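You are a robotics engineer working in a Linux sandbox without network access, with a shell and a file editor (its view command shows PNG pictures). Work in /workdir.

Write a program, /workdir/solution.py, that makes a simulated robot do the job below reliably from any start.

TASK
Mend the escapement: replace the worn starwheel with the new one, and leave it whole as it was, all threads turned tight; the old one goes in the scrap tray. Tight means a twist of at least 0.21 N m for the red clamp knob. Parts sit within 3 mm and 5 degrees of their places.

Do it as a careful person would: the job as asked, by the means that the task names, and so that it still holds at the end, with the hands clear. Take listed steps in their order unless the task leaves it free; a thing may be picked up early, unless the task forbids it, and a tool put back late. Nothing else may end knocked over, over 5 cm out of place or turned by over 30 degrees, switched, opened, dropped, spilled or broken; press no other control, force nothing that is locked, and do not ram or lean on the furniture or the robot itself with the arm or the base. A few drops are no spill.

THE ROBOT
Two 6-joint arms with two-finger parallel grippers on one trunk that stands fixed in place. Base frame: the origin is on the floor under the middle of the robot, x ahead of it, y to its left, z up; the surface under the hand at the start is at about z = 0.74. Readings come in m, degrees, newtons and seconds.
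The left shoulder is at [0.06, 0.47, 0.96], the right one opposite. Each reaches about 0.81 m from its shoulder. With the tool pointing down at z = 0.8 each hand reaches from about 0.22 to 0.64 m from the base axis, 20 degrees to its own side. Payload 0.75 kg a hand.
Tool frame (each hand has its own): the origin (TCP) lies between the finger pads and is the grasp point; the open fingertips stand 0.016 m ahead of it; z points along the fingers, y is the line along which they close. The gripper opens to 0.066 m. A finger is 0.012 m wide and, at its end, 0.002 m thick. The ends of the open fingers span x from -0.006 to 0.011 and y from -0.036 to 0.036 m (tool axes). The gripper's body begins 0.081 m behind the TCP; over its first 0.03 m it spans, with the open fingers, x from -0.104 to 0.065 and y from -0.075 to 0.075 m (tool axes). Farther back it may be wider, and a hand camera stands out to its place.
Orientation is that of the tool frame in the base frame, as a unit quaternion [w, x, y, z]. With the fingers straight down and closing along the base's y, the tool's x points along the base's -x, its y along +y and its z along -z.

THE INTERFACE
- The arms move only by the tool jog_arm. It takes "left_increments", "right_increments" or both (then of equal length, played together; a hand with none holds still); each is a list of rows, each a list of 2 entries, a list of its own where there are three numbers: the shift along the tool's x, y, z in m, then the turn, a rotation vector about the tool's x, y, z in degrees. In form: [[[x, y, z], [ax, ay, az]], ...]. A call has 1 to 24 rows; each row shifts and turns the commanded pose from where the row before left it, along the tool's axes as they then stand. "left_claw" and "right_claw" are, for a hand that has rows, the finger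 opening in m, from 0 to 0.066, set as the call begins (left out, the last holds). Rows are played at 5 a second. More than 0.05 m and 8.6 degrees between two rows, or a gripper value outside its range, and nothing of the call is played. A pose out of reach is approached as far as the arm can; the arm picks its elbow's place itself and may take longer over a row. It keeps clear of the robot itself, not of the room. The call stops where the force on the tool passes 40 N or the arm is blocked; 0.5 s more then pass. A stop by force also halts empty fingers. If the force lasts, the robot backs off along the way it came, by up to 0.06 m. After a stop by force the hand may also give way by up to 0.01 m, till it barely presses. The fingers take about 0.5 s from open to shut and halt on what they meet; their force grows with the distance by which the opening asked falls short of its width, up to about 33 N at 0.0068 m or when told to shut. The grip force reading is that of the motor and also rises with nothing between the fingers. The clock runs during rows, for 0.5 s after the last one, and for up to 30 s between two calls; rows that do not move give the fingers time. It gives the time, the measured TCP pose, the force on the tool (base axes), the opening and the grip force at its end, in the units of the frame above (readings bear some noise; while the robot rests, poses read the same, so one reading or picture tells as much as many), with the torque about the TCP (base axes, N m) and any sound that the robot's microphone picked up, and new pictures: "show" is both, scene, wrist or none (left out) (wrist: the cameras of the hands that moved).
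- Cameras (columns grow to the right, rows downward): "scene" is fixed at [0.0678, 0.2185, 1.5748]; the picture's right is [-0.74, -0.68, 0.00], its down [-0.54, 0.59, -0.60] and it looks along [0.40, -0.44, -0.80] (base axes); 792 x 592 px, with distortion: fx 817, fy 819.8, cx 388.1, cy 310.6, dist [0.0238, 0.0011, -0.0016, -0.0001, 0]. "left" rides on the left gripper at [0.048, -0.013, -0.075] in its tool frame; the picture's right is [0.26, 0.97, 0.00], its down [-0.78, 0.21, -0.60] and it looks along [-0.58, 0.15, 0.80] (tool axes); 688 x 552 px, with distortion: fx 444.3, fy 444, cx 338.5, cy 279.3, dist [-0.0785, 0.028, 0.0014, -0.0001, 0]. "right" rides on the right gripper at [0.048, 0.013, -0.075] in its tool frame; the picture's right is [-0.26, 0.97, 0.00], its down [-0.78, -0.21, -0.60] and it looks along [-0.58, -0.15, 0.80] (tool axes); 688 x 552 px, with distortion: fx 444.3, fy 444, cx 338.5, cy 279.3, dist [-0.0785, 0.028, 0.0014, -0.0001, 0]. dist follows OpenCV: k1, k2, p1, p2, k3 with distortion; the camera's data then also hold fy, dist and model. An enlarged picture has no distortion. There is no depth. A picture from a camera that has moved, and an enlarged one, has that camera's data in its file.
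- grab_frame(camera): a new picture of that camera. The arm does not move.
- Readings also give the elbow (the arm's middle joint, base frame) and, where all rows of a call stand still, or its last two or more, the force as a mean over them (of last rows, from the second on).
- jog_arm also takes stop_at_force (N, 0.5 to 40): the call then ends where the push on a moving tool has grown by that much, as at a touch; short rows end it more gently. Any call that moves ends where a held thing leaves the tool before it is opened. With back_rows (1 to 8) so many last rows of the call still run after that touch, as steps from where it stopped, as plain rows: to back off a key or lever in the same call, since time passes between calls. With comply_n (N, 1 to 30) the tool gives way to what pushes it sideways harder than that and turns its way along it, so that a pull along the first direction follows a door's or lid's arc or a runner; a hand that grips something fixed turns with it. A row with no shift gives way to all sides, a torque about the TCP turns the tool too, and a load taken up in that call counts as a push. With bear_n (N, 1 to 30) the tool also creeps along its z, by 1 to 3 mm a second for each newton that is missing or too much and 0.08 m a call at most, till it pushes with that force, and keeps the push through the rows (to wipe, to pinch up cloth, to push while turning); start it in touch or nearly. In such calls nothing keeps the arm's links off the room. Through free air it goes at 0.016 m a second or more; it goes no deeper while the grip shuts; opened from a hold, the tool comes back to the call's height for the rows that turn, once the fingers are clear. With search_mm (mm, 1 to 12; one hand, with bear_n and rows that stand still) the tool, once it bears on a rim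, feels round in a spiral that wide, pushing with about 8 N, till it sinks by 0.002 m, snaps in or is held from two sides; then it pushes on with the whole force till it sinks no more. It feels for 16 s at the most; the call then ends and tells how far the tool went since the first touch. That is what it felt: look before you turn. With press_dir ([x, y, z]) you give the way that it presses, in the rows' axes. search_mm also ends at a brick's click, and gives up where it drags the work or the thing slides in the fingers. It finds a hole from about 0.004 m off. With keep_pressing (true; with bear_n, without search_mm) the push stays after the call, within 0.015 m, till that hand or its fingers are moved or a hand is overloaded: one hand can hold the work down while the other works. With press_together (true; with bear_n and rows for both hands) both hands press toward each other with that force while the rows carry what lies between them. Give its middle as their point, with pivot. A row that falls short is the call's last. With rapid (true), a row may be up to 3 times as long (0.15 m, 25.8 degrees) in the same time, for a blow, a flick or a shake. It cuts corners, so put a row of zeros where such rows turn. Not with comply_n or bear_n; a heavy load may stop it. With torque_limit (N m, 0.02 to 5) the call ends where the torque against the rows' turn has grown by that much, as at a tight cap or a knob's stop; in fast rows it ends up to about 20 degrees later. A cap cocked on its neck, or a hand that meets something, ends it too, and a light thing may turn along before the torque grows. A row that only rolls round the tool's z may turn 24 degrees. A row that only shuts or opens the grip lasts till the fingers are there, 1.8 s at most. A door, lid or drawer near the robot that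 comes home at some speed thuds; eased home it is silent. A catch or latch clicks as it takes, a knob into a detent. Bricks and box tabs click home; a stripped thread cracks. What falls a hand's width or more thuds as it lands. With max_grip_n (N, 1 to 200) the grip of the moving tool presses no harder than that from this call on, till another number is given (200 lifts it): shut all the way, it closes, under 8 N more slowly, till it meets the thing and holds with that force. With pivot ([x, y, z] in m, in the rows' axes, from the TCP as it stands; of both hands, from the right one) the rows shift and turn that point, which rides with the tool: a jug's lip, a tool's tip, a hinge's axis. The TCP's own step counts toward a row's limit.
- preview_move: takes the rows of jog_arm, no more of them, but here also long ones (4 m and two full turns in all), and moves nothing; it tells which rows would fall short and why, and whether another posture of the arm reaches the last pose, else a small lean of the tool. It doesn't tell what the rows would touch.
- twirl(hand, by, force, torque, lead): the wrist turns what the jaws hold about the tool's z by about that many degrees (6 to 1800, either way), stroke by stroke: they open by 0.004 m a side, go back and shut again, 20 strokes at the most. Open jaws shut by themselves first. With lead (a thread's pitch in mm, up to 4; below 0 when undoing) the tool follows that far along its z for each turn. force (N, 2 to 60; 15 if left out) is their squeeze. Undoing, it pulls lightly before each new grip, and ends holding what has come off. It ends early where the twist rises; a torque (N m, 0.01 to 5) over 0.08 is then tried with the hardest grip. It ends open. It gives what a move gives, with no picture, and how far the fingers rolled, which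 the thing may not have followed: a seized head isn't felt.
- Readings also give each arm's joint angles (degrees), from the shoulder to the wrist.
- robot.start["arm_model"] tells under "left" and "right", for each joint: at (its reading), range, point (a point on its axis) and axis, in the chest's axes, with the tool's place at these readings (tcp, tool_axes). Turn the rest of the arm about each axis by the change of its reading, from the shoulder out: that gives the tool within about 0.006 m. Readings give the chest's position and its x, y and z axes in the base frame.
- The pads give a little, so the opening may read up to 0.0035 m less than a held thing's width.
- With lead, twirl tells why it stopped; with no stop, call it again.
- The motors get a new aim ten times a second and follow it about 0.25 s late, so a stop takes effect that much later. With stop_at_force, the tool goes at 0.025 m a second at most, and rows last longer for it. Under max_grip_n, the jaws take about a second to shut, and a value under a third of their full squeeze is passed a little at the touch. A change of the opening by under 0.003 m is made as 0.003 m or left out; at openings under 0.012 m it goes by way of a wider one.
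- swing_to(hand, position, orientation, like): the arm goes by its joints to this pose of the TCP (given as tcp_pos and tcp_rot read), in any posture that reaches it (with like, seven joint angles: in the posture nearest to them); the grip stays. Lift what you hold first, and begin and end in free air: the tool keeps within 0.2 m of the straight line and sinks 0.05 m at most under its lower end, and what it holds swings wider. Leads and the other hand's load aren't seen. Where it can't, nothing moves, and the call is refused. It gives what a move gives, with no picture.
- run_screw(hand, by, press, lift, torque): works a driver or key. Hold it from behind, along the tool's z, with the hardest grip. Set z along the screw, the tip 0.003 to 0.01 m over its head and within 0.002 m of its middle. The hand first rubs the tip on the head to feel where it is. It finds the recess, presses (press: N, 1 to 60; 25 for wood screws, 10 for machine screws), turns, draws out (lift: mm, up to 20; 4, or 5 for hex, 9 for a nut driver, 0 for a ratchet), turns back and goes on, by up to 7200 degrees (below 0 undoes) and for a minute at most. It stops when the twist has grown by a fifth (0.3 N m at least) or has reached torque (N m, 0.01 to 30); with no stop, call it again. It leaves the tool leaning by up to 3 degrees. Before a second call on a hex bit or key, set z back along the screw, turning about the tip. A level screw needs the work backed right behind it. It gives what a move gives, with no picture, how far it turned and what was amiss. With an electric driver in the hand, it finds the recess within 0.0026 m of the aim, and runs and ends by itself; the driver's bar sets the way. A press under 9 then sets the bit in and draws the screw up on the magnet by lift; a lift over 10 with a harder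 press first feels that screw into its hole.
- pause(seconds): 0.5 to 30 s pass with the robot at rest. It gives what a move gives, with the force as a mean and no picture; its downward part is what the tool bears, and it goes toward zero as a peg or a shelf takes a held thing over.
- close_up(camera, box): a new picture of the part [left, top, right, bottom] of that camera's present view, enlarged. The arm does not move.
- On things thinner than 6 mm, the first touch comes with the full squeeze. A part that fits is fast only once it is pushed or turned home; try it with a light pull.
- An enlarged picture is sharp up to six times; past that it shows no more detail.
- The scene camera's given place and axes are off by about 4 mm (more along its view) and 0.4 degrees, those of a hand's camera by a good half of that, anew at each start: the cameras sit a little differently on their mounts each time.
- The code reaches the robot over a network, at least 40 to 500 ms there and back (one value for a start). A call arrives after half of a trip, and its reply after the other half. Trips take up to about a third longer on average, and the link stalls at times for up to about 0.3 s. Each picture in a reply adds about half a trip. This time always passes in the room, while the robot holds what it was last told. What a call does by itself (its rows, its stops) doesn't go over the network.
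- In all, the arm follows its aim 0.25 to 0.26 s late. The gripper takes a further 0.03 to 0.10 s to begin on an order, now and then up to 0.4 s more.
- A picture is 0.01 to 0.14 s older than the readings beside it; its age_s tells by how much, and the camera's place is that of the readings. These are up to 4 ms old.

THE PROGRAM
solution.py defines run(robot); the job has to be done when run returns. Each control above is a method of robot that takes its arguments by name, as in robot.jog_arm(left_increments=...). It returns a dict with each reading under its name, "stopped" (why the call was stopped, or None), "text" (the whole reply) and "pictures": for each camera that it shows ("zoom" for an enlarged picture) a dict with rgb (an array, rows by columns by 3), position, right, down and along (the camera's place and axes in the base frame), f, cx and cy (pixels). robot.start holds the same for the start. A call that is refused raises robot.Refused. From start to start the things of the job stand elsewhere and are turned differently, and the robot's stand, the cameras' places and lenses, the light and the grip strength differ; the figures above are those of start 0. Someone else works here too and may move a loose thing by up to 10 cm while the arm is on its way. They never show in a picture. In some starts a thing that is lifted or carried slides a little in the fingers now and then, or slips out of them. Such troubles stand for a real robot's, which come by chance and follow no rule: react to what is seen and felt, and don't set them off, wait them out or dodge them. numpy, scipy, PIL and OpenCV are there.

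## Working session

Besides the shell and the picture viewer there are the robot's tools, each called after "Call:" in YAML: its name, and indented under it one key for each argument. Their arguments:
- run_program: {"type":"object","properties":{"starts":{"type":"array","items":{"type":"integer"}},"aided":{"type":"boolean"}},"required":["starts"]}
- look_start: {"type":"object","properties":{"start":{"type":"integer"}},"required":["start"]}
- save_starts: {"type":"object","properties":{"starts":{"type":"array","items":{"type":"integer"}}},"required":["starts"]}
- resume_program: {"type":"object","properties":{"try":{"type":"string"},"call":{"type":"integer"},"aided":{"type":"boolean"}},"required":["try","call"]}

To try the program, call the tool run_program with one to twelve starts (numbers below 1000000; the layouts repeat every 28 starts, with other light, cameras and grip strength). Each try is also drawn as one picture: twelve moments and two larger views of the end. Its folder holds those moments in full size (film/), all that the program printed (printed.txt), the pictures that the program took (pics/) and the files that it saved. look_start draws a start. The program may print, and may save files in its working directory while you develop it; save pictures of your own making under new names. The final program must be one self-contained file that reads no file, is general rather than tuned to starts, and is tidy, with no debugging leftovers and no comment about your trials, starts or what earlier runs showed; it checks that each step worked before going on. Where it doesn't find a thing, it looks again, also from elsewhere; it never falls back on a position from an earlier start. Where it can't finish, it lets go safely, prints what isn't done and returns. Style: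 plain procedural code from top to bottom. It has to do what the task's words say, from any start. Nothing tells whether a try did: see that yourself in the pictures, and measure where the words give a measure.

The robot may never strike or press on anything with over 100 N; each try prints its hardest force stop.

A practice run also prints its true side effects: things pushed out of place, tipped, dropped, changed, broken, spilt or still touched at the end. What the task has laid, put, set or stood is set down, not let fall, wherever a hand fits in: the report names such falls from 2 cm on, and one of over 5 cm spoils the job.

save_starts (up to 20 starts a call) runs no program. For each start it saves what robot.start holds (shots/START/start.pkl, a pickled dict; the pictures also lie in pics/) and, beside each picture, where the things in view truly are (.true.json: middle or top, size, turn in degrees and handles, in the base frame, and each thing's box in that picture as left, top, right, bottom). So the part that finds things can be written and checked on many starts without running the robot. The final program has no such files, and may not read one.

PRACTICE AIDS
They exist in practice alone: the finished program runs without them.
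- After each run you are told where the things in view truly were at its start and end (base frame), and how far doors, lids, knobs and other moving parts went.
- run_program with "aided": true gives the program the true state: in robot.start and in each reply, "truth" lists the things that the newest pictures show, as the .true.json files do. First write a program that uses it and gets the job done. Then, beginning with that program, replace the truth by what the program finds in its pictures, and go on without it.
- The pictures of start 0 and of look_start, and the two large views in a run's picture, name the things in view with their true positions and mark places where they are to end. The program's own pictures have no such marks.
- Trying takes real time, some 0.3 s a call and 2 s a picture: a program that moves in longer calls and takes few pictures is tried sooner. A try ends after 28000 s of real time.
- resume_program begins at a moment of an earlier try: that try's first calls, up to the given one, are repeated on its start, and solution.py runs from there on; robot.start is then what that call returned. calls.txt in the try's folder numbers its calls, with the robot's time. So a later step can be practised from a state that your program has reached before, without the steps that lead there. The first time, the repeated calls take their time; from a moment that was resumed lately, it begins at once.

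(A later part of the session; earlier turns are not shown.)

View /tmp/m0.png

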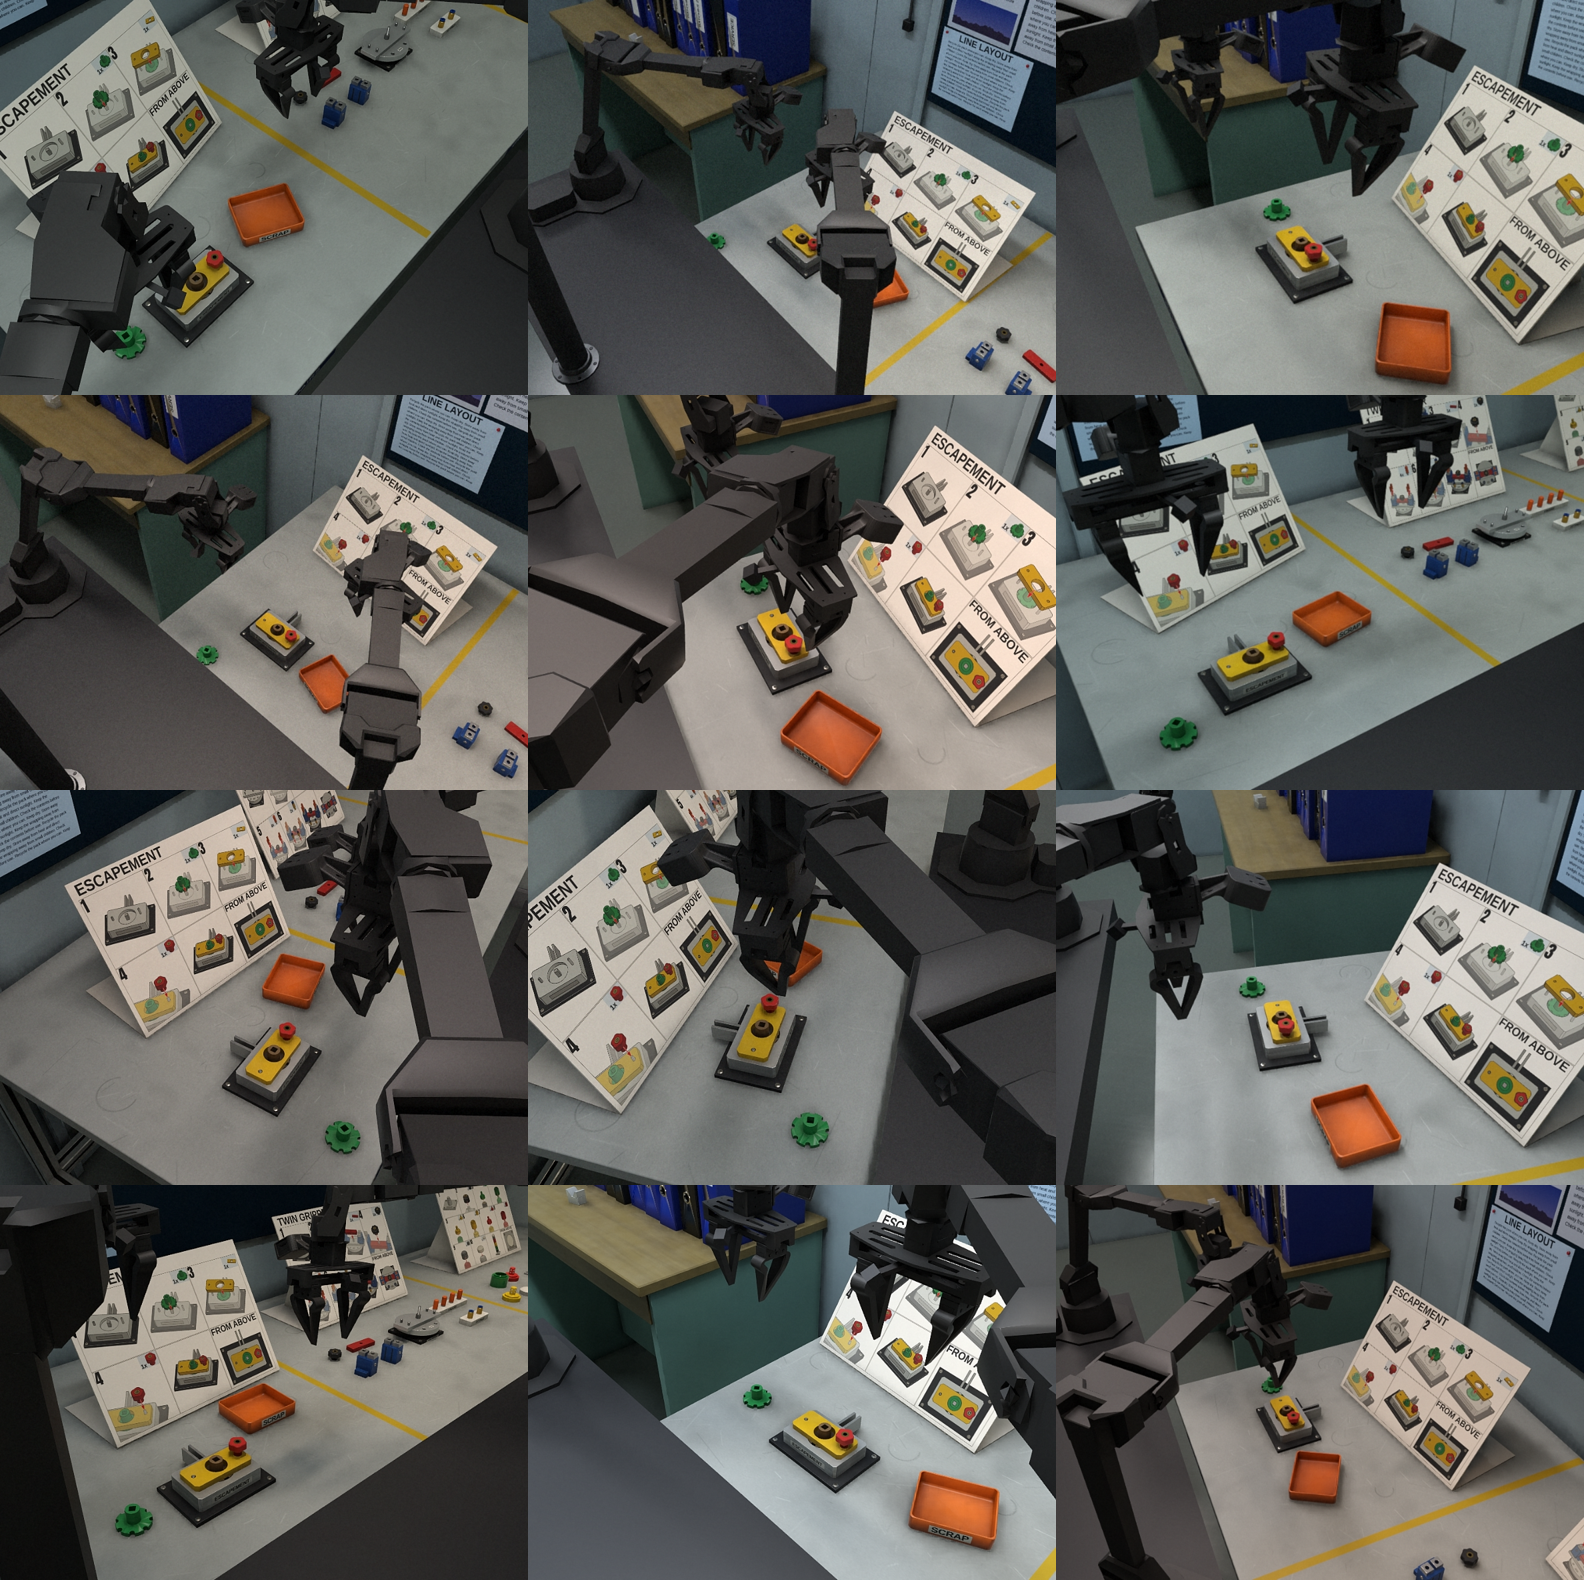

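```bash
mkdir -p /workdir/dev && cd /workdir && cat > dev/lib0.py <<'EOF'
import numpy as np, cv2, pickle, time
from scipy.spatial.transform import Rotation as Rot

def quat_R(q):
    return Rot.from_quat([q[1], q[2], q[3], q[0]]).as_matrix()
DOWN = np.diag([-1.0, 1.0, -1.0])
def Rz(d): return Rot.from_euler('z', d, degrees=True).as_matrix()
def Ry(d): return Rot.from_euler('y', d, degrees=True).as_matrix()
def Rx(d): return Rot.from_euler('x', d, degrees=True).as_matrix()
def pose(r, hand):
    return np.array(r[hand + '_tcp_pos']), quat_R(r[hand + '_tcp_rot'])
def rows_between(p0, R0, p1, R1, step=0.035, turn=7.0, nmin=1):
    rv = Rot.from_matrix(R0.T @ R1).as_rotvec(degrees=True)
    n = max(nmin, int(np.ceil(np.linalg.norm(p1 - p0) / step)), int(np.ceil(np.linalg.norm(rv) / turn)))
    rows = []; R = R0
    for i in range(n):
        rows.append([(R.T @ (p1 - p0) / n).tolist(), (rv / n).tolist()])
        R = R @ Rot.from_rotvec(rv / n, degrees=True).as_matrix()
    return rows
def brief(r, hand):
    p, R = pose(r, hand)
    return f"t={r['time']} p={p} rv={np.round(Rot.from_matrix(R @ DOWN.T).as_rotvec(degrees=True),2)} F={r[hand+'_force']} T={r[hand+'_wrist_torque']} gap={r[hand+'_finger_gap']} gf={r[hand+'_grip_force']} J={r[hand+'_joint angles']} stop={r['stopped']}"
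EOF
cat dev/lib0.py > solution.py && cat >> solution.py <<'EOF'

def run(robot):
    r = robot.start
    log = []
    z = robot.close_up(camera='scene', box=[0, 0, 340, 300]); print(z['text']); print(z['pictures']['zoom']['rgb'].shape, {k:v for k,v in z['pictures']['zoom'].items() if k!='rgb'})
    cmd = {h: pose(r, h) for h in ('left', 'right')}
    def go(h, p, R, **kw):
        rows = rows_between(*cmd[h], np.array(p), R)
        rr = robot.jog_arm(**{h + '_increments': rows + [[[0,0,0],[0,0,0]]]*2}, **kw)
        cmd[h] = (np.array(p), R)
        print(h, 'cmd', p, brief(rr, h))
        log.append(rr)
        return rr
    rr = go('left', [0.33, 0.3, 1.0], DOWN, show='both'); print(rr['text'])
    rr = go('right', [0.42, -0.12, 1.0], DOWN @ Ry(-30), show='both')
    z = robot.close_up(camera='right', box=[100, 100, 600, 500])
    rr = go('right', [0.44, -0.03, 0.90], DOWN, show='both')
    rr = go('right', [0.40, -0.03, 0.88], DOWN, show='both')
    z = robot.close_up(camera='right', box=[200, 50, 544, 326]); print(z['text']); print(z['pictures']['zoom']['rgb'].shape, {k:v for k,v in z['pictures']['zoom'].items() if k!='rgb'})
    rr = go('right', [0.44, -0.03, 0.85], DOWN @ Ry(35), show='both')
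    rr = go('right', [0.44, -0.03, 0.85], DOWN @ Rz(90), show='both')
    rr = go('right', [0.44, -0.03, 0.85], DOWN, show='both')
    rr = go('right', [0.44, -0.03, 0.85], DOWN @ Rz(-90), show='both')
    rr = go('right', [0.44, -0.03, 0.85], DOWN, show='both', right_claw=0.0)
    rr = go('left', [0.46, 0.2, 0.85], DOWN, show='both')
    rr = go('right', [0.44, -0.2, 0.9], DOWN, show='both', right_claw=0.03)
    rr = go('left', [0.46, 0.106, 0.82], DOWN, show='both')
    pickle.dump(log, open('log.pkl', 'wb'))
EOF
```

```text
(no output)
```

Call:
run_program:
  starts: [0]
  aided: true

```text
start 0: the program ran to its end; ended at 39 s after 15 calls; force stops 0; side effects: none; picture: runs/003_start0/film.png
truly, at the start (base frame, m): new starwheel middle [0.46, 0.106, 0.755], turned -98.0 degrees; yellow guard middle [0.44, -0.03, 0.779], turned -90.0 degrees; red clamp knob middle [0.44, -0.074, 0.797], turned -90.0 degrees; worn starwheel middle [0.44, -0.03, 0.781], turned -90.0 degrees; scrap top [0.462, -0.225, 0.744], turned -118.0 degrees; scrap tray middle [0.462, -0.225, 0.754], turned -118.0 degrees; blue gripper unit middle [0.529, -0.515, 0.765], turned 98.0 degrees; black star knob middle [0.62, -0.515, 0.75], turned -90.0 degrees; leaflet middle [0.744, -0.121, 0.873], turned -76.0 degrees; blue gripper unit middle [0.531, -0.615, 0.765], turned -82.0 degrees; red clamp bar middle [0.62, -0.61, 0.746], turned -95.0 degrees
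truly, at the end (base frame, m): new starwheel middle [0.523, 0.106, 0.755], turned -101.0 degrees; yellow guard middle [0.44, -0.03, 0.779], turned -90.0 degrees; red clamp knob middle [0.44, -0.074, 0.797], turned -90.0 degrees; worn starwheel middle [0.44, -0.03, 0.781], turned -90.0 degrees; scrap top [0.462, -0.225, 0.744], turned -118.0 degrees; scrap tray middle [0.462, -0.225, 0.754], turned -118.0 degrees; leaflet middle [0.744, -0.121, 0.873], turned -76.0 degrees; blue gripper unit middle [0.529, -0.515, 0.765], turned 98.0 degrees; black star knob middle [0.62, -0.515, 0.75], turned -90.0 degrees
, -0.12, 1.0] t=5.9 p=[ 0.4169 -0.1192  1.0017] rv=[ -0.46 -29.91   0.12] F=[-2.8, -3.4, 0.2] T=[-0.03, 0.07, -0.06] gap=0.066 gf=0.0 J=[53.8, 16.3, 0.0, 84.6, -27.0, 63.4, 62.5] stop=None
right cmd [0.44, -0.03, 0.9] t=9.0 p=[ 0.4418 -0.0286  0.9012] rv=[-0.23 -0.57  0.11] F=[-5.7, -6.4, -0.7] T=[0.05, -0.09, -0.01] gap=0.066 gf=0.1 J=[49.4, 57.3, 0.0, 27.2, -0.6, 95.4, 49.2] stop=None
right cmd [0.4, -0.03, 0.88] t=10.9 p=[ 0.4006 -0.0311  0.8657] rv=[-1.6   0.46  0.34] F=[5.8, 6.7, -0.6] T=[-0.13, 0.07, 0.04] gap=0.066 gf=0.0 J=[52.4, 48.6, 0.0, 50.6, -0.6, 82.3, 52.1] stop=None
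1.92 times; it has an f, cx and cy of its own
(548, 688, 3) {'position': array([ 0.3535, -0.0168,  0.9408]), 'right': array([ 0.2487,  0.9682, -0.0273]), 'down': array([ 0.7808, -0.1837,  0.5972]), 'along': array([ 0.5732, -0.1698, -0.8017]), 'f': 852.8, 'cx': 276.3, 'cy': 456.7, 'age_s': 0.02}
right cmd [0.44, -0.03, 0.85] t=13.3 p=[ 0.4176 -0.0315  0.8691] rv=[-0.23 13.44 -0.11] F=[-1.7, -3.0, 1.1] T=[0.04, -0.09, -0.04] gap=0.066 gf=0.1 J=[47.4, 67.0, 0.0, 15.1, 10.1, 107.0, 49.7] stop=None
right cmd [0.44, -0.03, 0.85] t=17.8 p=[ 0.4147 -0.0339  0.8581] rv=[ 15.59 -17.25 -88.66] F=[1.4, -1.4, -2.0] T=[0.09, -0.02, 0.05] gap=0.066 gf=0.0 J=[57.2, 40.8, 0.0, 69.4, -20.7, 60.5, 155.6] stop=None
right cmd [0.44, -0.03, 0.85] t=21.9 p=[ 0.4148 -0.0337  0.8594] rv=[ -0.81 -20.87   0.12] F=[0.1, -0.4, -1.3] T=[0.05, -0.06, 0.06] gap=0.066 gf=0.0 J=[57.2, 40.7, 0.0, 69.3, -20.6, 60.7, 65.7] stop=None
right cmd [0.44, -0.03, 0.85] t=26.1 p=[ 0.4158 -0.0328  0.8608] rv=[-17.14 -16.11  88.88] F=[2.1, 2.6, -0.5] T=[0.0, 0.02, -0.04] gap=0.066 gf=0.0 J=[57.2, 40.7, 0.0, 69.1, -20.9, 60.6, -24.1] stop=None
right cmd [0.44, -0.03, 0.85] t=30.3 p=[ 0.4155 -0.0339  0.8613] rv=[ -1.15 -21.09   0.23] F=[0.7, 0.2, -1.0] T=[-0.11, 0.04, -0.01] gap=0.0 gf=25.9 J=[57.2, 40.6, 0.0, 69.1, -20.9, 61.0, 65.6] stop=None
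left cmd [0.46, 0.2, 0.85] t=33.4 p=[0.4578 0.2016 0.8523] rv=[-0.11  0.34  0.23] F=[-3.7, 2.0, 0.2] T=[0.04, 0.06, 0.01] gap=0.066 gf=0.2 J=[33.9, 32.2, 0.0, 83.5, 0.3, 64.5, 34.0] stop=None
right cmd [0.44, -0.2, 0.9] t=36.2 p=[ 0.396  -0.2014  0.9094] rv=[ -0.46 -20.98  -0.23] F=[2.9, 4.2, -0.1] T=[-0.08, 0.01, -0.04] gap=0.0299 gf=0.1 J=[45.7, 11.2, 0.0, 108.1, -20.7, 48.0, 58.0] stop=None
left cmd [0.46, 0.106, 0.82] t=38.4 p=[0.4595 0.1047 0.8212] rv=[-0.23  0.11  0.11] F=[-4.7, 3.7, 0.7] T=[-0.07, -0.05, 0.01] gap=0.066 gf=0.1 J=[42.3, 46.6, 0.0, 63.3, 0.3, 70.1, 42.3] stop=None
```

```bash
cd /workdir/runs/003_start0 && ls -R . && cat calls.txt && head -c 3500 printed.txt
```

```text
.:
calls.txt
film
film.png
log.pkl
pics
printed.txt
solution.py

./film:
00_0s.png
01_3s.png
02_6s.png
03_11s.png
04_13s.png
05_18s.png
06_22s.png
07_26s.png
08_30s.png
09_36s.png
10_38s.png
11_39s.png

./pics:
000_left.json
000_left.png
000_right.json
000_right.png
000_scene.json
000_scene.png
001_zoom.json
001_zoom.png
002_left.json
002_left.png
002_scene.json
002_scene.png
003_right.json
003_right.png
003_scene.json
003_scene.png
004_zoom.json
004_zoom.png
005_right.json
005_right.png
005_scene.json
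005_scene.png
006_right.json
006_right.png
006_scene.json
006_scene.png
007_zoom.json
007_zoom.png
008_right.json
008_right.png
008_scene.json
008_scene.png
009_right.json
009_right.png
009_scene.json
009_scene.png
010_right.json
010_right.png
010_scene.json
010_scene.png
011_right.json
011_right.png
011_scene.json
011_scene.png
012_right.json
012_right.png
012_scene.json
012_scene.png
013_left.json
013_left.png
013_scene.json
013_scene.png
014_right.json
014_right.png
014_scene.json
014_scene.png
015_left.json
015_left.png
015_scene.json
015_scene.png
1 0.4 s close_up
2 3.0 s jog_arm
3 5.9 s jog_arm
4 6.5 s close_up
5 9.0 s jog_arm
6 10.9 s jog_arm
7 11.6 s close_up
8 13.3 s jog_arm
9 17.8 s jog_arm
10 21.9 s jog_arm
11 26.1 s jog_arm
12 30.3 s jog_arm
13 33.4 s jog_arm
14 36.2 s jog_arm
15 38.4 s jog_arm
1.97 times; it has an f, cx and cy of its own
(588, 792, 3) {'position': array([0.0678, 0.2185, 1.5748]), 'right': array([-0.7365, -0.6764,  0.    ]), 'down': array([-0.5433,  0.5916, -0.5957]), 'along': array([ 0.4029, -0.4387, -0.8032]), 'f': 1612.8, 'cx': 822.7, 'cy': 607.8, 'age_s': 0.115}
left cmd [0.33, 0.3, 1.0] t=3.0 p=[0.329  0.2977 0.9989] rv=[0.11 0.46 0.23] F=[3.0, -2.5, 0.8] T=[0.06, 0.03, 0.0] gap=0.066 gf=0.0 J=[32.5, -5.9, 0.0, 108.6, 0.2, 77.8, 32.6] stop=None
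time: 3.0
left_tcp_pos: [0.329, 0.2977, 0.9989]
left_tcp_rot: [-0.004, -0.002, 1.0, 0.001]
left_force: [3.0, -2.5, 0.8]
left_mean force: [2.65, -1.82, 0.46]
left_wrist_torque: [0.06, 0.03, 0.0]
left_finger_gap: 0.066
left_grip_force: 0.0
left_joint angles: [32.5, -5.9, 0.0, 108.6, 0.2, 77.8, 32.6]
left_elbow: [0.0839, 0.455, 1.2652]
right_tcp_pos: [0.456, -0.2921, 0.9993]
right_tcp_rot: [-0.006, -0.001, 1.0, -0.004]
right_force: [0.9, 0.3, 0.5]
right_mean force: [0.67, 0.19, 0.24]
right_wrist_torque: [0.04, -0.01, -0.01]
right_finger_gap: 0.066
right_grip_force: 0.1
right_joint angles: [24.3, 15.8, 0.0, 80.6, -0.2, 84.4, 24.2]
right_elbow: [0.187, -0.4128, 1.2319]
left joints allow a turn about the tool's z of: [200.0, -140.0]
chest position: [-0.0, -0.0, 0.9602]
chest axes: [[1.0, 0.0, 0.0], [0.0, 1.0, 0.0], [0.0, 0.0, 1.0]]
right cmd [0.42, -0.12, 1.0] t=5.9 p=[ 0.4169 -0.1192  1.0017] rv=[ -0.46 -29.91   0.12] F=[-2.8, -3.4, 0.2] T=[-0.03, 0.07, -0.06] gap=0.066 gf=0.0 J=[53.8, 16.3, 0.0, 84.6, -27.0, 63.4, 62.5] stop=None
right cmd [0.44, -0.03, 0.9] t=9.0 p=[ 0.4418 -0.0286  0.9012] rv=[-0.23 -0.57  0.11] F=[-5.7, -6.4, -0.7] T=[0.05, -0.09, -0.01] gap=0.066 gf=0.1 J=[49.4, 57.3, 0.0, 27.2, -0.6, 95.4, 49.2] stop=None
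right cmd [0.4, -0.03, 0.88] t=10.9 p=[ 0.4006 -0.0311  0.8657] rv=[-1.6   0.46  0.34] F=[5.8, 6.7, -0.6] T=[-0.13, 0.07, 0.04] gap=0.066 gf=0.0 J=[52.4, 48.6, 0.0, 50.6, -0.6, 82.3, 52.1] stop=None
1.92 times; it has an f, cx and cy of its own
(548, 688, 3) {'position': array([ 0.3535, -0.0168,  0.9408]), 'right': array([ 0.2487,  0.9682, -0.0273]), 'down': array([ 0.7808, -0.1837,  0.5972]), 'along': array([ 0.5732, -0.1698, -0.8017]), 'f': 852.8, 'cx': 276.3, 'cy': 456.7, 'age_s': 0.02}
right cmd [0.44, -0.03, 0.85] t=13.3 p=[ 0.4176 -0.0315  0.8691] rv=[-0.23 13.44 -0.11] F=[-1.7, -3.0, 1.1] T=[0.04, -0.09, -0.04] gap=0.066 gf=0.1 J=[47.4, 67.0, 0.0, 15.1, 10.1, 107.0, 49.7] stop=None
right cmd [0.44, -0.03, 0.85] t=17.8 p=[ 0.4147 -0.0339  0.8581] rv=[ 15.59 -17.25 -88.66] F=[1.4, -1.4, -2.0] T=[0.09, -0.02, 0.05] gap=0.066 gf=0.0 J=[57.2, 40.8, 0.0, 69.4, -20.7, 60.5, 155.6] stop=None
right cmd [0.44, -0.03, 0.85] t=21.9 p=[ 0.4148 -0.0337  0.8594] rv=[ -0.81 -20.87   0.12] F=[0.1, -0.4, -1.3] T=[0.05, -0.06, 0.06] gap=0.066 gf=0.0 J=[57.2, 40.7, 0.0, 69.3, -20.6, 60.7, 65.7] stop=None
right cmd [0.44, -0.03, 0.85] t=26.1 p=[ 0.4158 -0.0328  0.8608] rv=[-17.14 -16.11  88.88] F=[2.1, 2.6, -0.5] T=[0.0, 0.02, -0.04] gap=0.066 gf=0.0 J=[57.2, 40.7, 0.0, 69.1, -20.9, 60.6, -24.1] stop=None
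right cmd [0.44, -0.03, 0.85] t=30.3 p=[ 0.4155 -0.0339  0.8613] rv=[ -1.15 -21.09   0.23] F=[0.7, 0.2, -1.0] T=[-0.11, 0.04, -0.01] gap=0.0 gf=25.9 J=[57.2, 40.6, 0.0, 69.1, -20.9, 61.0, 65.6] stop=None
left cmd [0.46, 0.2, 0.85] t=33.4 p=[0.4578 0.2016 0.8523] rv=[-0.11  0.34  0.23] F=[-3.7, 2.0, 0.2] T=[0.04, 0.06, 0.01] gap=0.066 gf=0.2 J=[33.9, 32.2, 0.0, 83.5, 0.3, 64.5, 34.0] stop=None
right cmd [0.44, -0.2, 0.9] t=36.2 p=[ 0.396  -0.2014  0.9094] rv=
```

View /workdir/runs/003_start0/film.png

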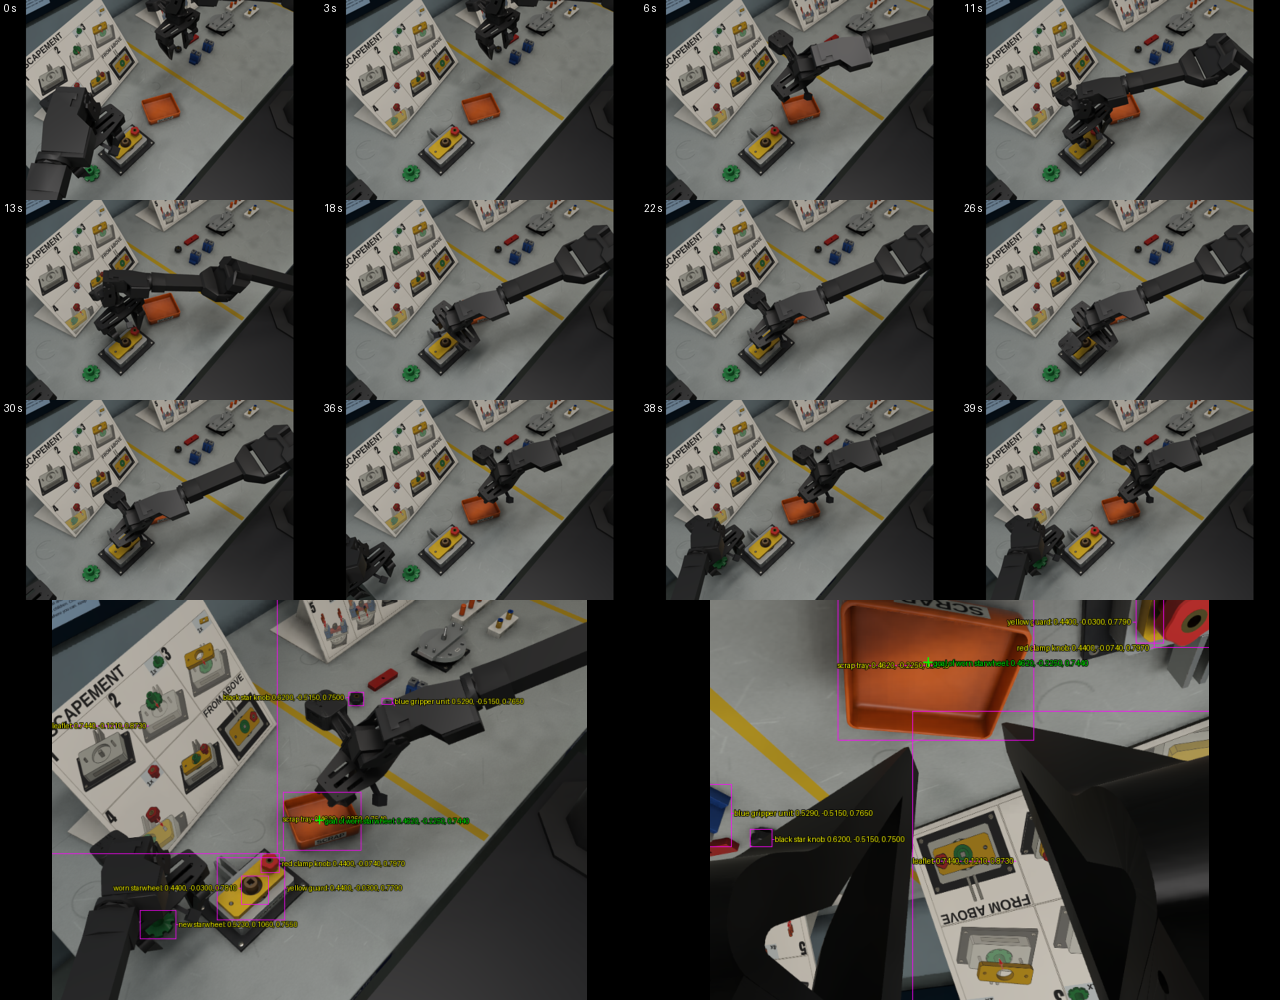

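```bash
cd /workdir && cat > dev/mont.py <<'EOF'
import sys
from PIL import Image, ImageDraw
# usage: mont.py out cols scale files...
out, cols, sc = sys.argv[1], int(sys.argv[2]), float(sys.argv[3])
ims=[Image.open(f).convert('RGB') for f in sys.argv[4:]]
w=int(max(i.width for i in ims)*sc); h=int(max(i.height for i in ims)*sc)
rows=(len(ims)+cols-1)//cols
W=Image.new('RGB',(w*cols,h*rows))
for k,i in enumerate(ims):
    j=i.resize((int(i.width*sc),int(i.height*sc)),Image.LANCZOS)
    ImageDraw.Draw(j).text((3,3),'/'.join(sys.argv[4+k].split('/')[-3:]),fill=(255,0,255))
    W.paste(j,((k%cols)*w,(k//cols)*h))
W.save(out)
EOF
cd runs/003_start0/pics && python3 /workdir/dev/mont.py /tmp/a.png 2 1 001_zoom.png 005_right.png 006_right.png 007_zoom.png 008_right.png 015_left.png
```

```text
(no output)
```

View /tmp/a.png

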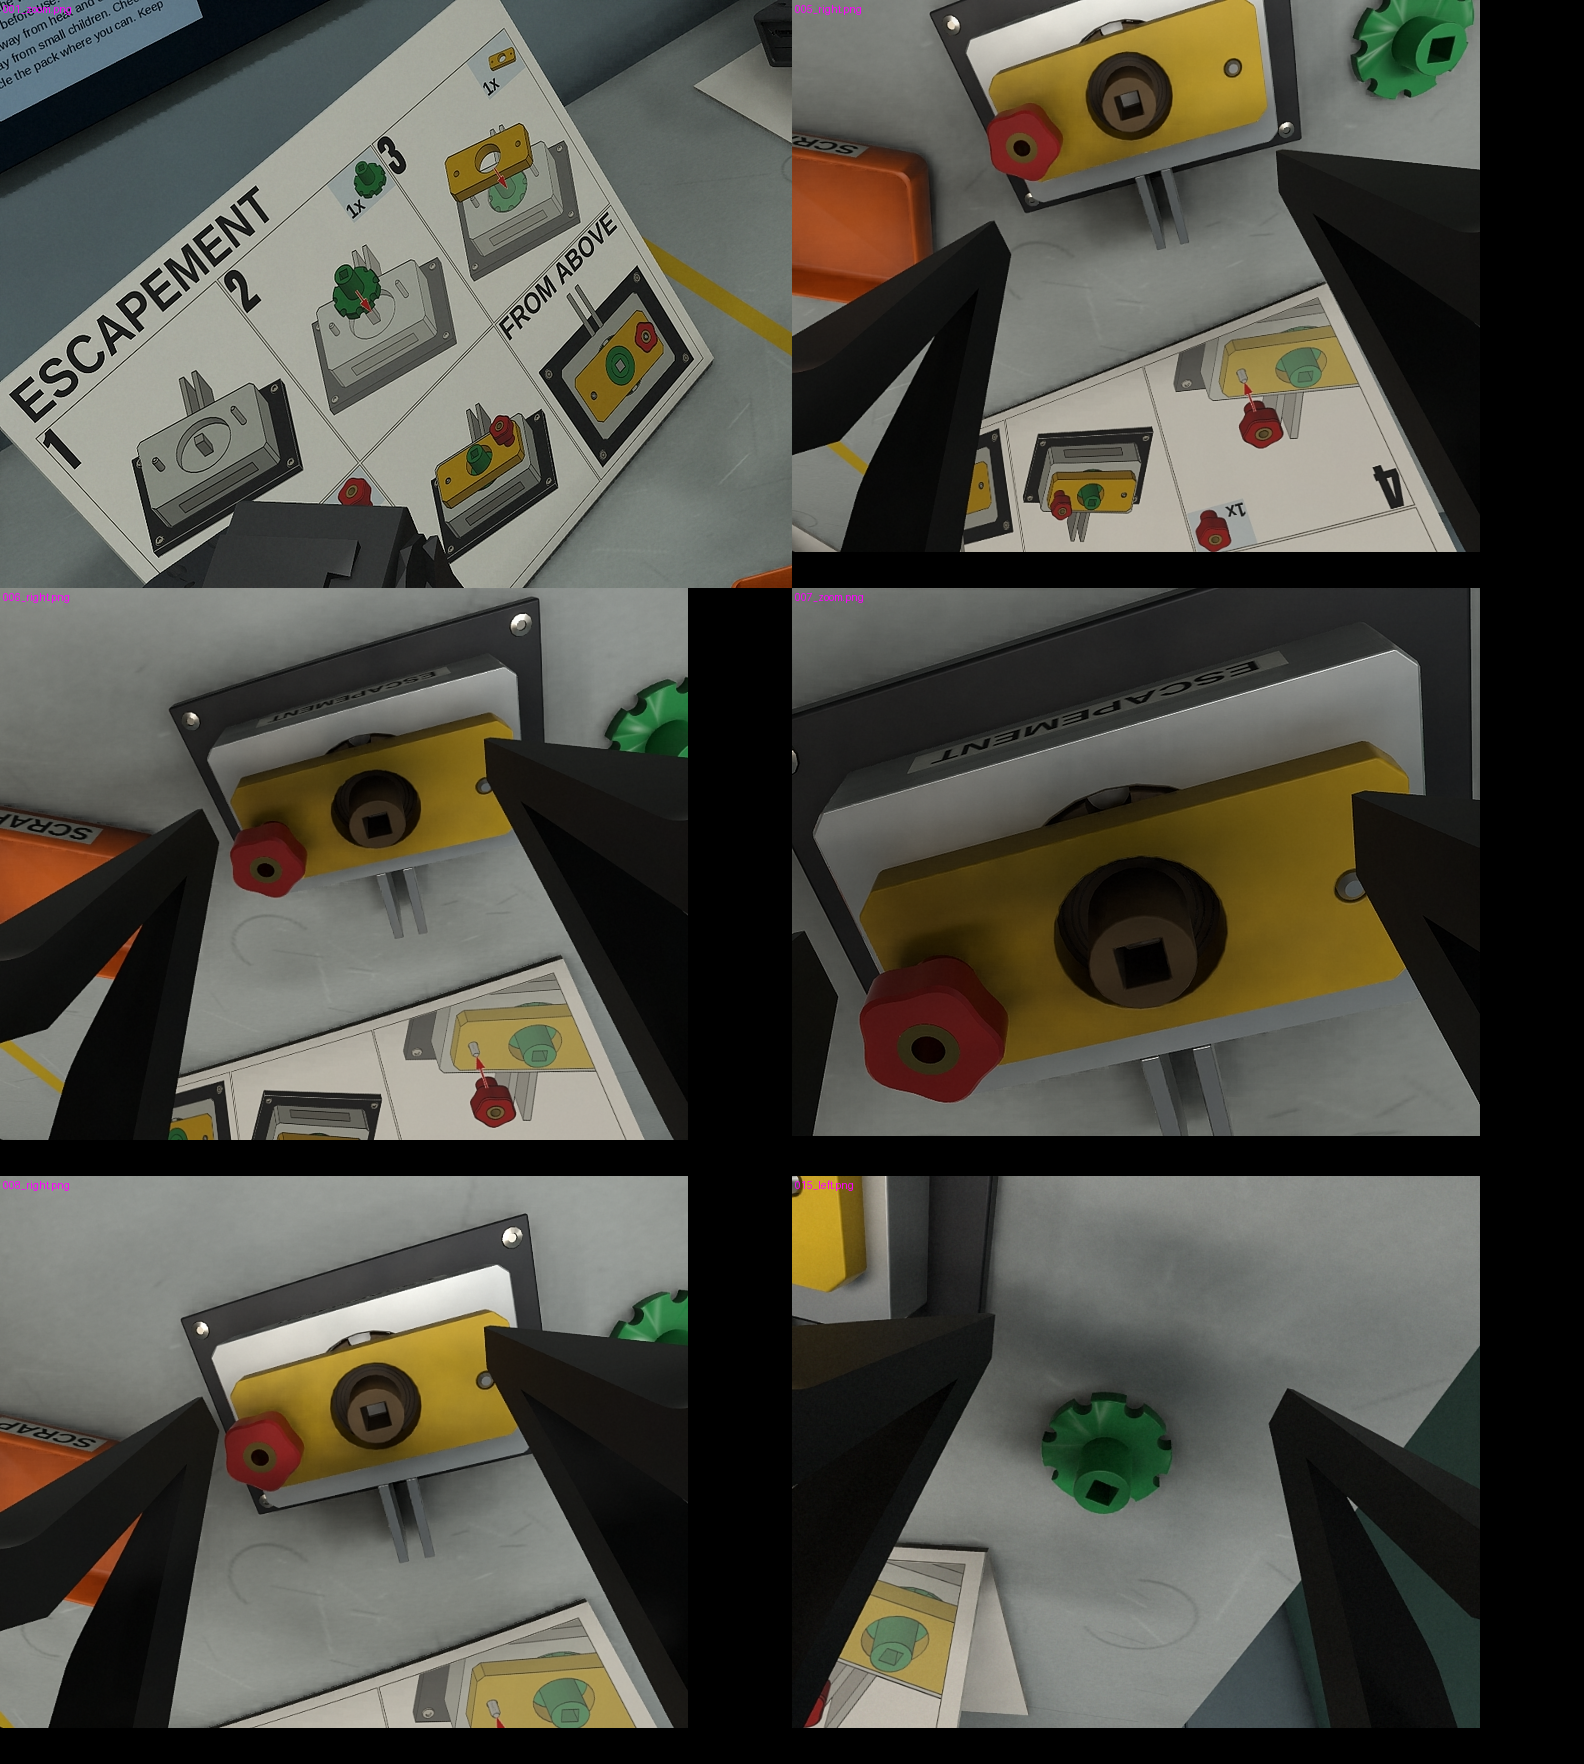

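```bash
cd /workdir && cat dev/lib0.py > solution.py && cat >> solution.py <<'EOF'

def run(robot):
    r = robot.start
    log = []
    cmd = {h: pose(r, h) for h in ('left', 'right')}
    def go(h, p, R, still=2, tag='', **kw):
        rows = rows_between(*cmd[h], np.array(p), R)
        rr = robot.jog_arm(**{h + '_increments': rows + [[[0,0,0],[0,0,0]]]*still}, **kw)
        cmd[h] = (np.array(p), R)
        pp, RR = pose(rr, h)
        print(h[0], tag, 'cmd', np.round(p,4), 'err', np.round((pp-p)*1000,1), np.round(Rot.from_matrix(RR @ R.T).as_rotvec(degrees=True),2), 'F', rr[h+'_force'], 'J', rr[h+'_joint angles'], rr['stopped'])
        log.append(dict(hand=h, cmd=(np.array(p), R), r=rr, tag=tag))
        return rr
    go('left', [0.33, 0.3, 1.0], DOWN)
    go('right', [0.41, -0.05, 0.95], DOWN, show='wrist')
    p = np.array([0.41, -0.04, 0.86])
    go('right', p, DOWN, show='wrist')
    for i in range(3):
        go('right', p, DOWN, tag='still')
    for ax in range(3):
        for sg in (1, -1):
            for i in range(8):
                p = p + np.eye(3)[ax] * 0.0015 * sg
                go('right', p, DOWN, still=1, tag='step', **({'show': 'wrist'} if i % 2 else {}))
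    for yaw in (0, 45, 90, 135, 180, 90, -45, -90):
        go('right', [0.42, -0.04, 0.88], DOWN @ Rz(yaw), show='wrist', tag='yaw')
    go('right', [0.42, -0.04, 0.88], DOWN, show='wrist')
    pickle.dump(log, open('log.pkl', 'wb'))
EOF
```

```text
(no output)
```

Call:
run_program:
  starts: [0]
  aided: true

```text
start 0: the program ran to its end; ended at 103 s after 63 calls; force stops 0; side effects: none; picture: runs/004_start0/film.png
truly, at the start (base frame, m): new starwheel middle [0.46, 0.106, 0.755], turned -98.0 degrees; yellow guard middle [0.44, -0.03, 0.779], turned -90.0 degrees; red clamp knob middle [0.44, -0.074, 0.797], turned -90.0 degrees; worn starwheel middle [0.44, -0.03, 0.781], turned -90.0 degrees; scrap top [0.462, -0.225, 0.744], turned -118.0 degrees; scrap tray middle [0.462, -0.225, 0.754], turned -118.0 degrees; blue gripper unit middle [0.529, -0.515, 0.765], turned 98.0 degrees; black star knob middle [0.62, -0.515, 0.75], turned -90.0 degrees; leaflet middle [0.744, -0.121, 0.873], turned -76.0 degrees; blue gripper unit middle [0.531, -0.615, 0.765], turned -82.0 degrees; red clamp bar middle [0.62, -0.61, 0.746], turned -95.0 degrees
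truly, at the end (base frame, m): new starwheel middle [0.46, 0.106, 0.755], turned -98.0 degrees; yellow guard middle [0.44, -0.03, 0.779], turned -90.0 degrees; red clamp knob middle [0.44, -0.074, 0.797], turned -90.0 degrees; worn starwheel middle [0.44, -0.03, 0.781], turned -90.0 degrees; scrap top [0.462, -0.225, 0.744], turned -118.0 degrees; scrap tray middle [0.462, -0.225, 0.754], turned -118.0 degrees; leaflet middle [0.744, -0.121, 0.873], turned -76.0 degrees
3  0.8   0.11] F [0.3, 0.9, -2.6] J [51.0, 48.4, 0.0, 53.2, -0.5, 80.3, 50.9] None
r step cmd [ 0.41   -0.04    0.8705] err [ -1.3  -2.5 -15.4] [-1.72  0.69  0.11] F [4.3, 4.0, -2.5] J [51.0, 48.4, 0.0, 53.2, -0.5, 80.3, 50.9] None
r step cmd [ 0.41  -0.04   0.869] err [ -1.   -2.1 -13.5] [-1.6   0.57  0.11] F [3.3, 5.0, -1.6] J [51.0, 48.3, 0.0, 53.2, -0.5, 80.1, 50.9] None
r step cmd [ 0.41   -0.04    0.8675] err [ -0.8  -2.  -11.6] [-1.49  0.46  0.11] F [3.4, 3.7, -0.9] J [51.0, 48.3, 0.0, 53.2, -0.5, 80.0, 50.9] None
r step cmd [ 0.41  -0.04   0.866] err [-0.5 -1.6 -9.9] [-1.26  0.46  0.11] F [1.1, 2.3, -0.9] J [51.0, 48.3, 0.0, 53.2, -0.5, 79.9, 50.9] None
r step cmd [ 0.41   -0.04    0.8645] err [-0.2 -1.  -8.1] [-1.15  0.34  0.11] F [3.6, 3.2, -0.1] J [51.0, 48.2, 0.0, 53.2, -0.5, 79.7, 50.9] None
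r step cmd [ 0.41  -0.04   0.863] err [ 0.2 -0.5 -7.1] [-1.03  0.11  0.11] F [4.8, 4.4, -0.1] J [51.0, 48.2, 0.0, 53.3, -0.5, 79.4, 50.9] None
r step cmd [ 0.41   -0.04    0.8615] err [ 0.2 -0.8 -7.7] [-1.03  0.11  0.11] F [4.2, 5.4, 0.8] J [51.0, 48.2, 0.0, 53.7, -0.5, 79.0, 50.9] None
r step cmd [ 0.41 -0.04  0.86] err [ 0.2 -0.9 -6.1] [-1.03  0.11  0.11] F [2.0, 2.7, -0.6] J [51.0, 48.2, 0.0, 53.8, -0.5, 79.0, 50.9] None
r yaw cmd [ 0.42 -0.04  0.88] err [0.3 0.3 0.4] [-0.34 -0.46  0.11] F [-3.4, -3.8, 0.1] J [50.2, 48.2, 0.0, 48.6, -0.5, 83.2, 50.1] None
r yaw cmd [ 0.42 -0.04  0.88] err [ 0.8 -0.4 -2.4] [-0.43 -0.44  0.23] F [1.8, 1.6, 0.4] J [50.2, 48.3, 0.0, 48.9, -0.6, 82.8, 95.0] None
r yaw cmd [ 0.42 -0.04  0.88] err [ 0.1 -1.1 -1.4] [-0.73 -0.24  0.32] F [-1.5, -1.4, 0.3] J [50.2, 48.3, 0.0, 48.7, -0.5, 83.3, 139.9] None
r yaw cmd [ 0.42 -0.04  0.88] err [ 0.5 -1.1 -1.4] [-0.57 -0.11 10.13] F [1.3, -0.3, -0.1] J [50.1, 48.3, 0.0, 48.7, -0.4, 83.3, 175.0] None
r yaw cmd [ 0.42 -0.04  0.88] err [ 2.4 -2.  -1.6] [-0.36 -0.   54.77] F [1.5, 2.7, 0.5] J [49.9, 48.3, 0.0, 48.7, -0.3, 83.1, 175.0] None
r yaw cmd [ 0.42 -0.04  0.88] err [ 1.7 -2.  -3.8] [-0.25  0.25 54.25] F [2.7, 3.3, 1.1] J [49.8, 48.4, 0.0, 49.1, -0.1, 82.8, 85.7] None
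r yaw cmd [ 0.42 -0.04  0.88] err [ 1.9 -2.7 -4.1] [-0.36  0.24 54.17] F [-1.4, -1.7, -0.1] J [49.8, 48.3, 0.0, 49.2, -0.3, 82.8, -49.4] None
r yaw cmd [ 0.42 -0.04  0.88] err [ 1.7 -2.4 -3.9] [-0.25  0.25 54.25] F [-1.7, -0.2, -1.0] J [49.8, 48.3, 0.0, 49.1, -0.1, 82.8, -94.4] None
r  cmd [ 0.42 -0.04  0.88] err [ 3.3 -1.8  0.7] [-0.12  0.   54.67] F [-3.2, -3.7, -0.6] J [49.7, 48.4, 0.0, 48.2, -0.1, 83.6, -5.0] None
```

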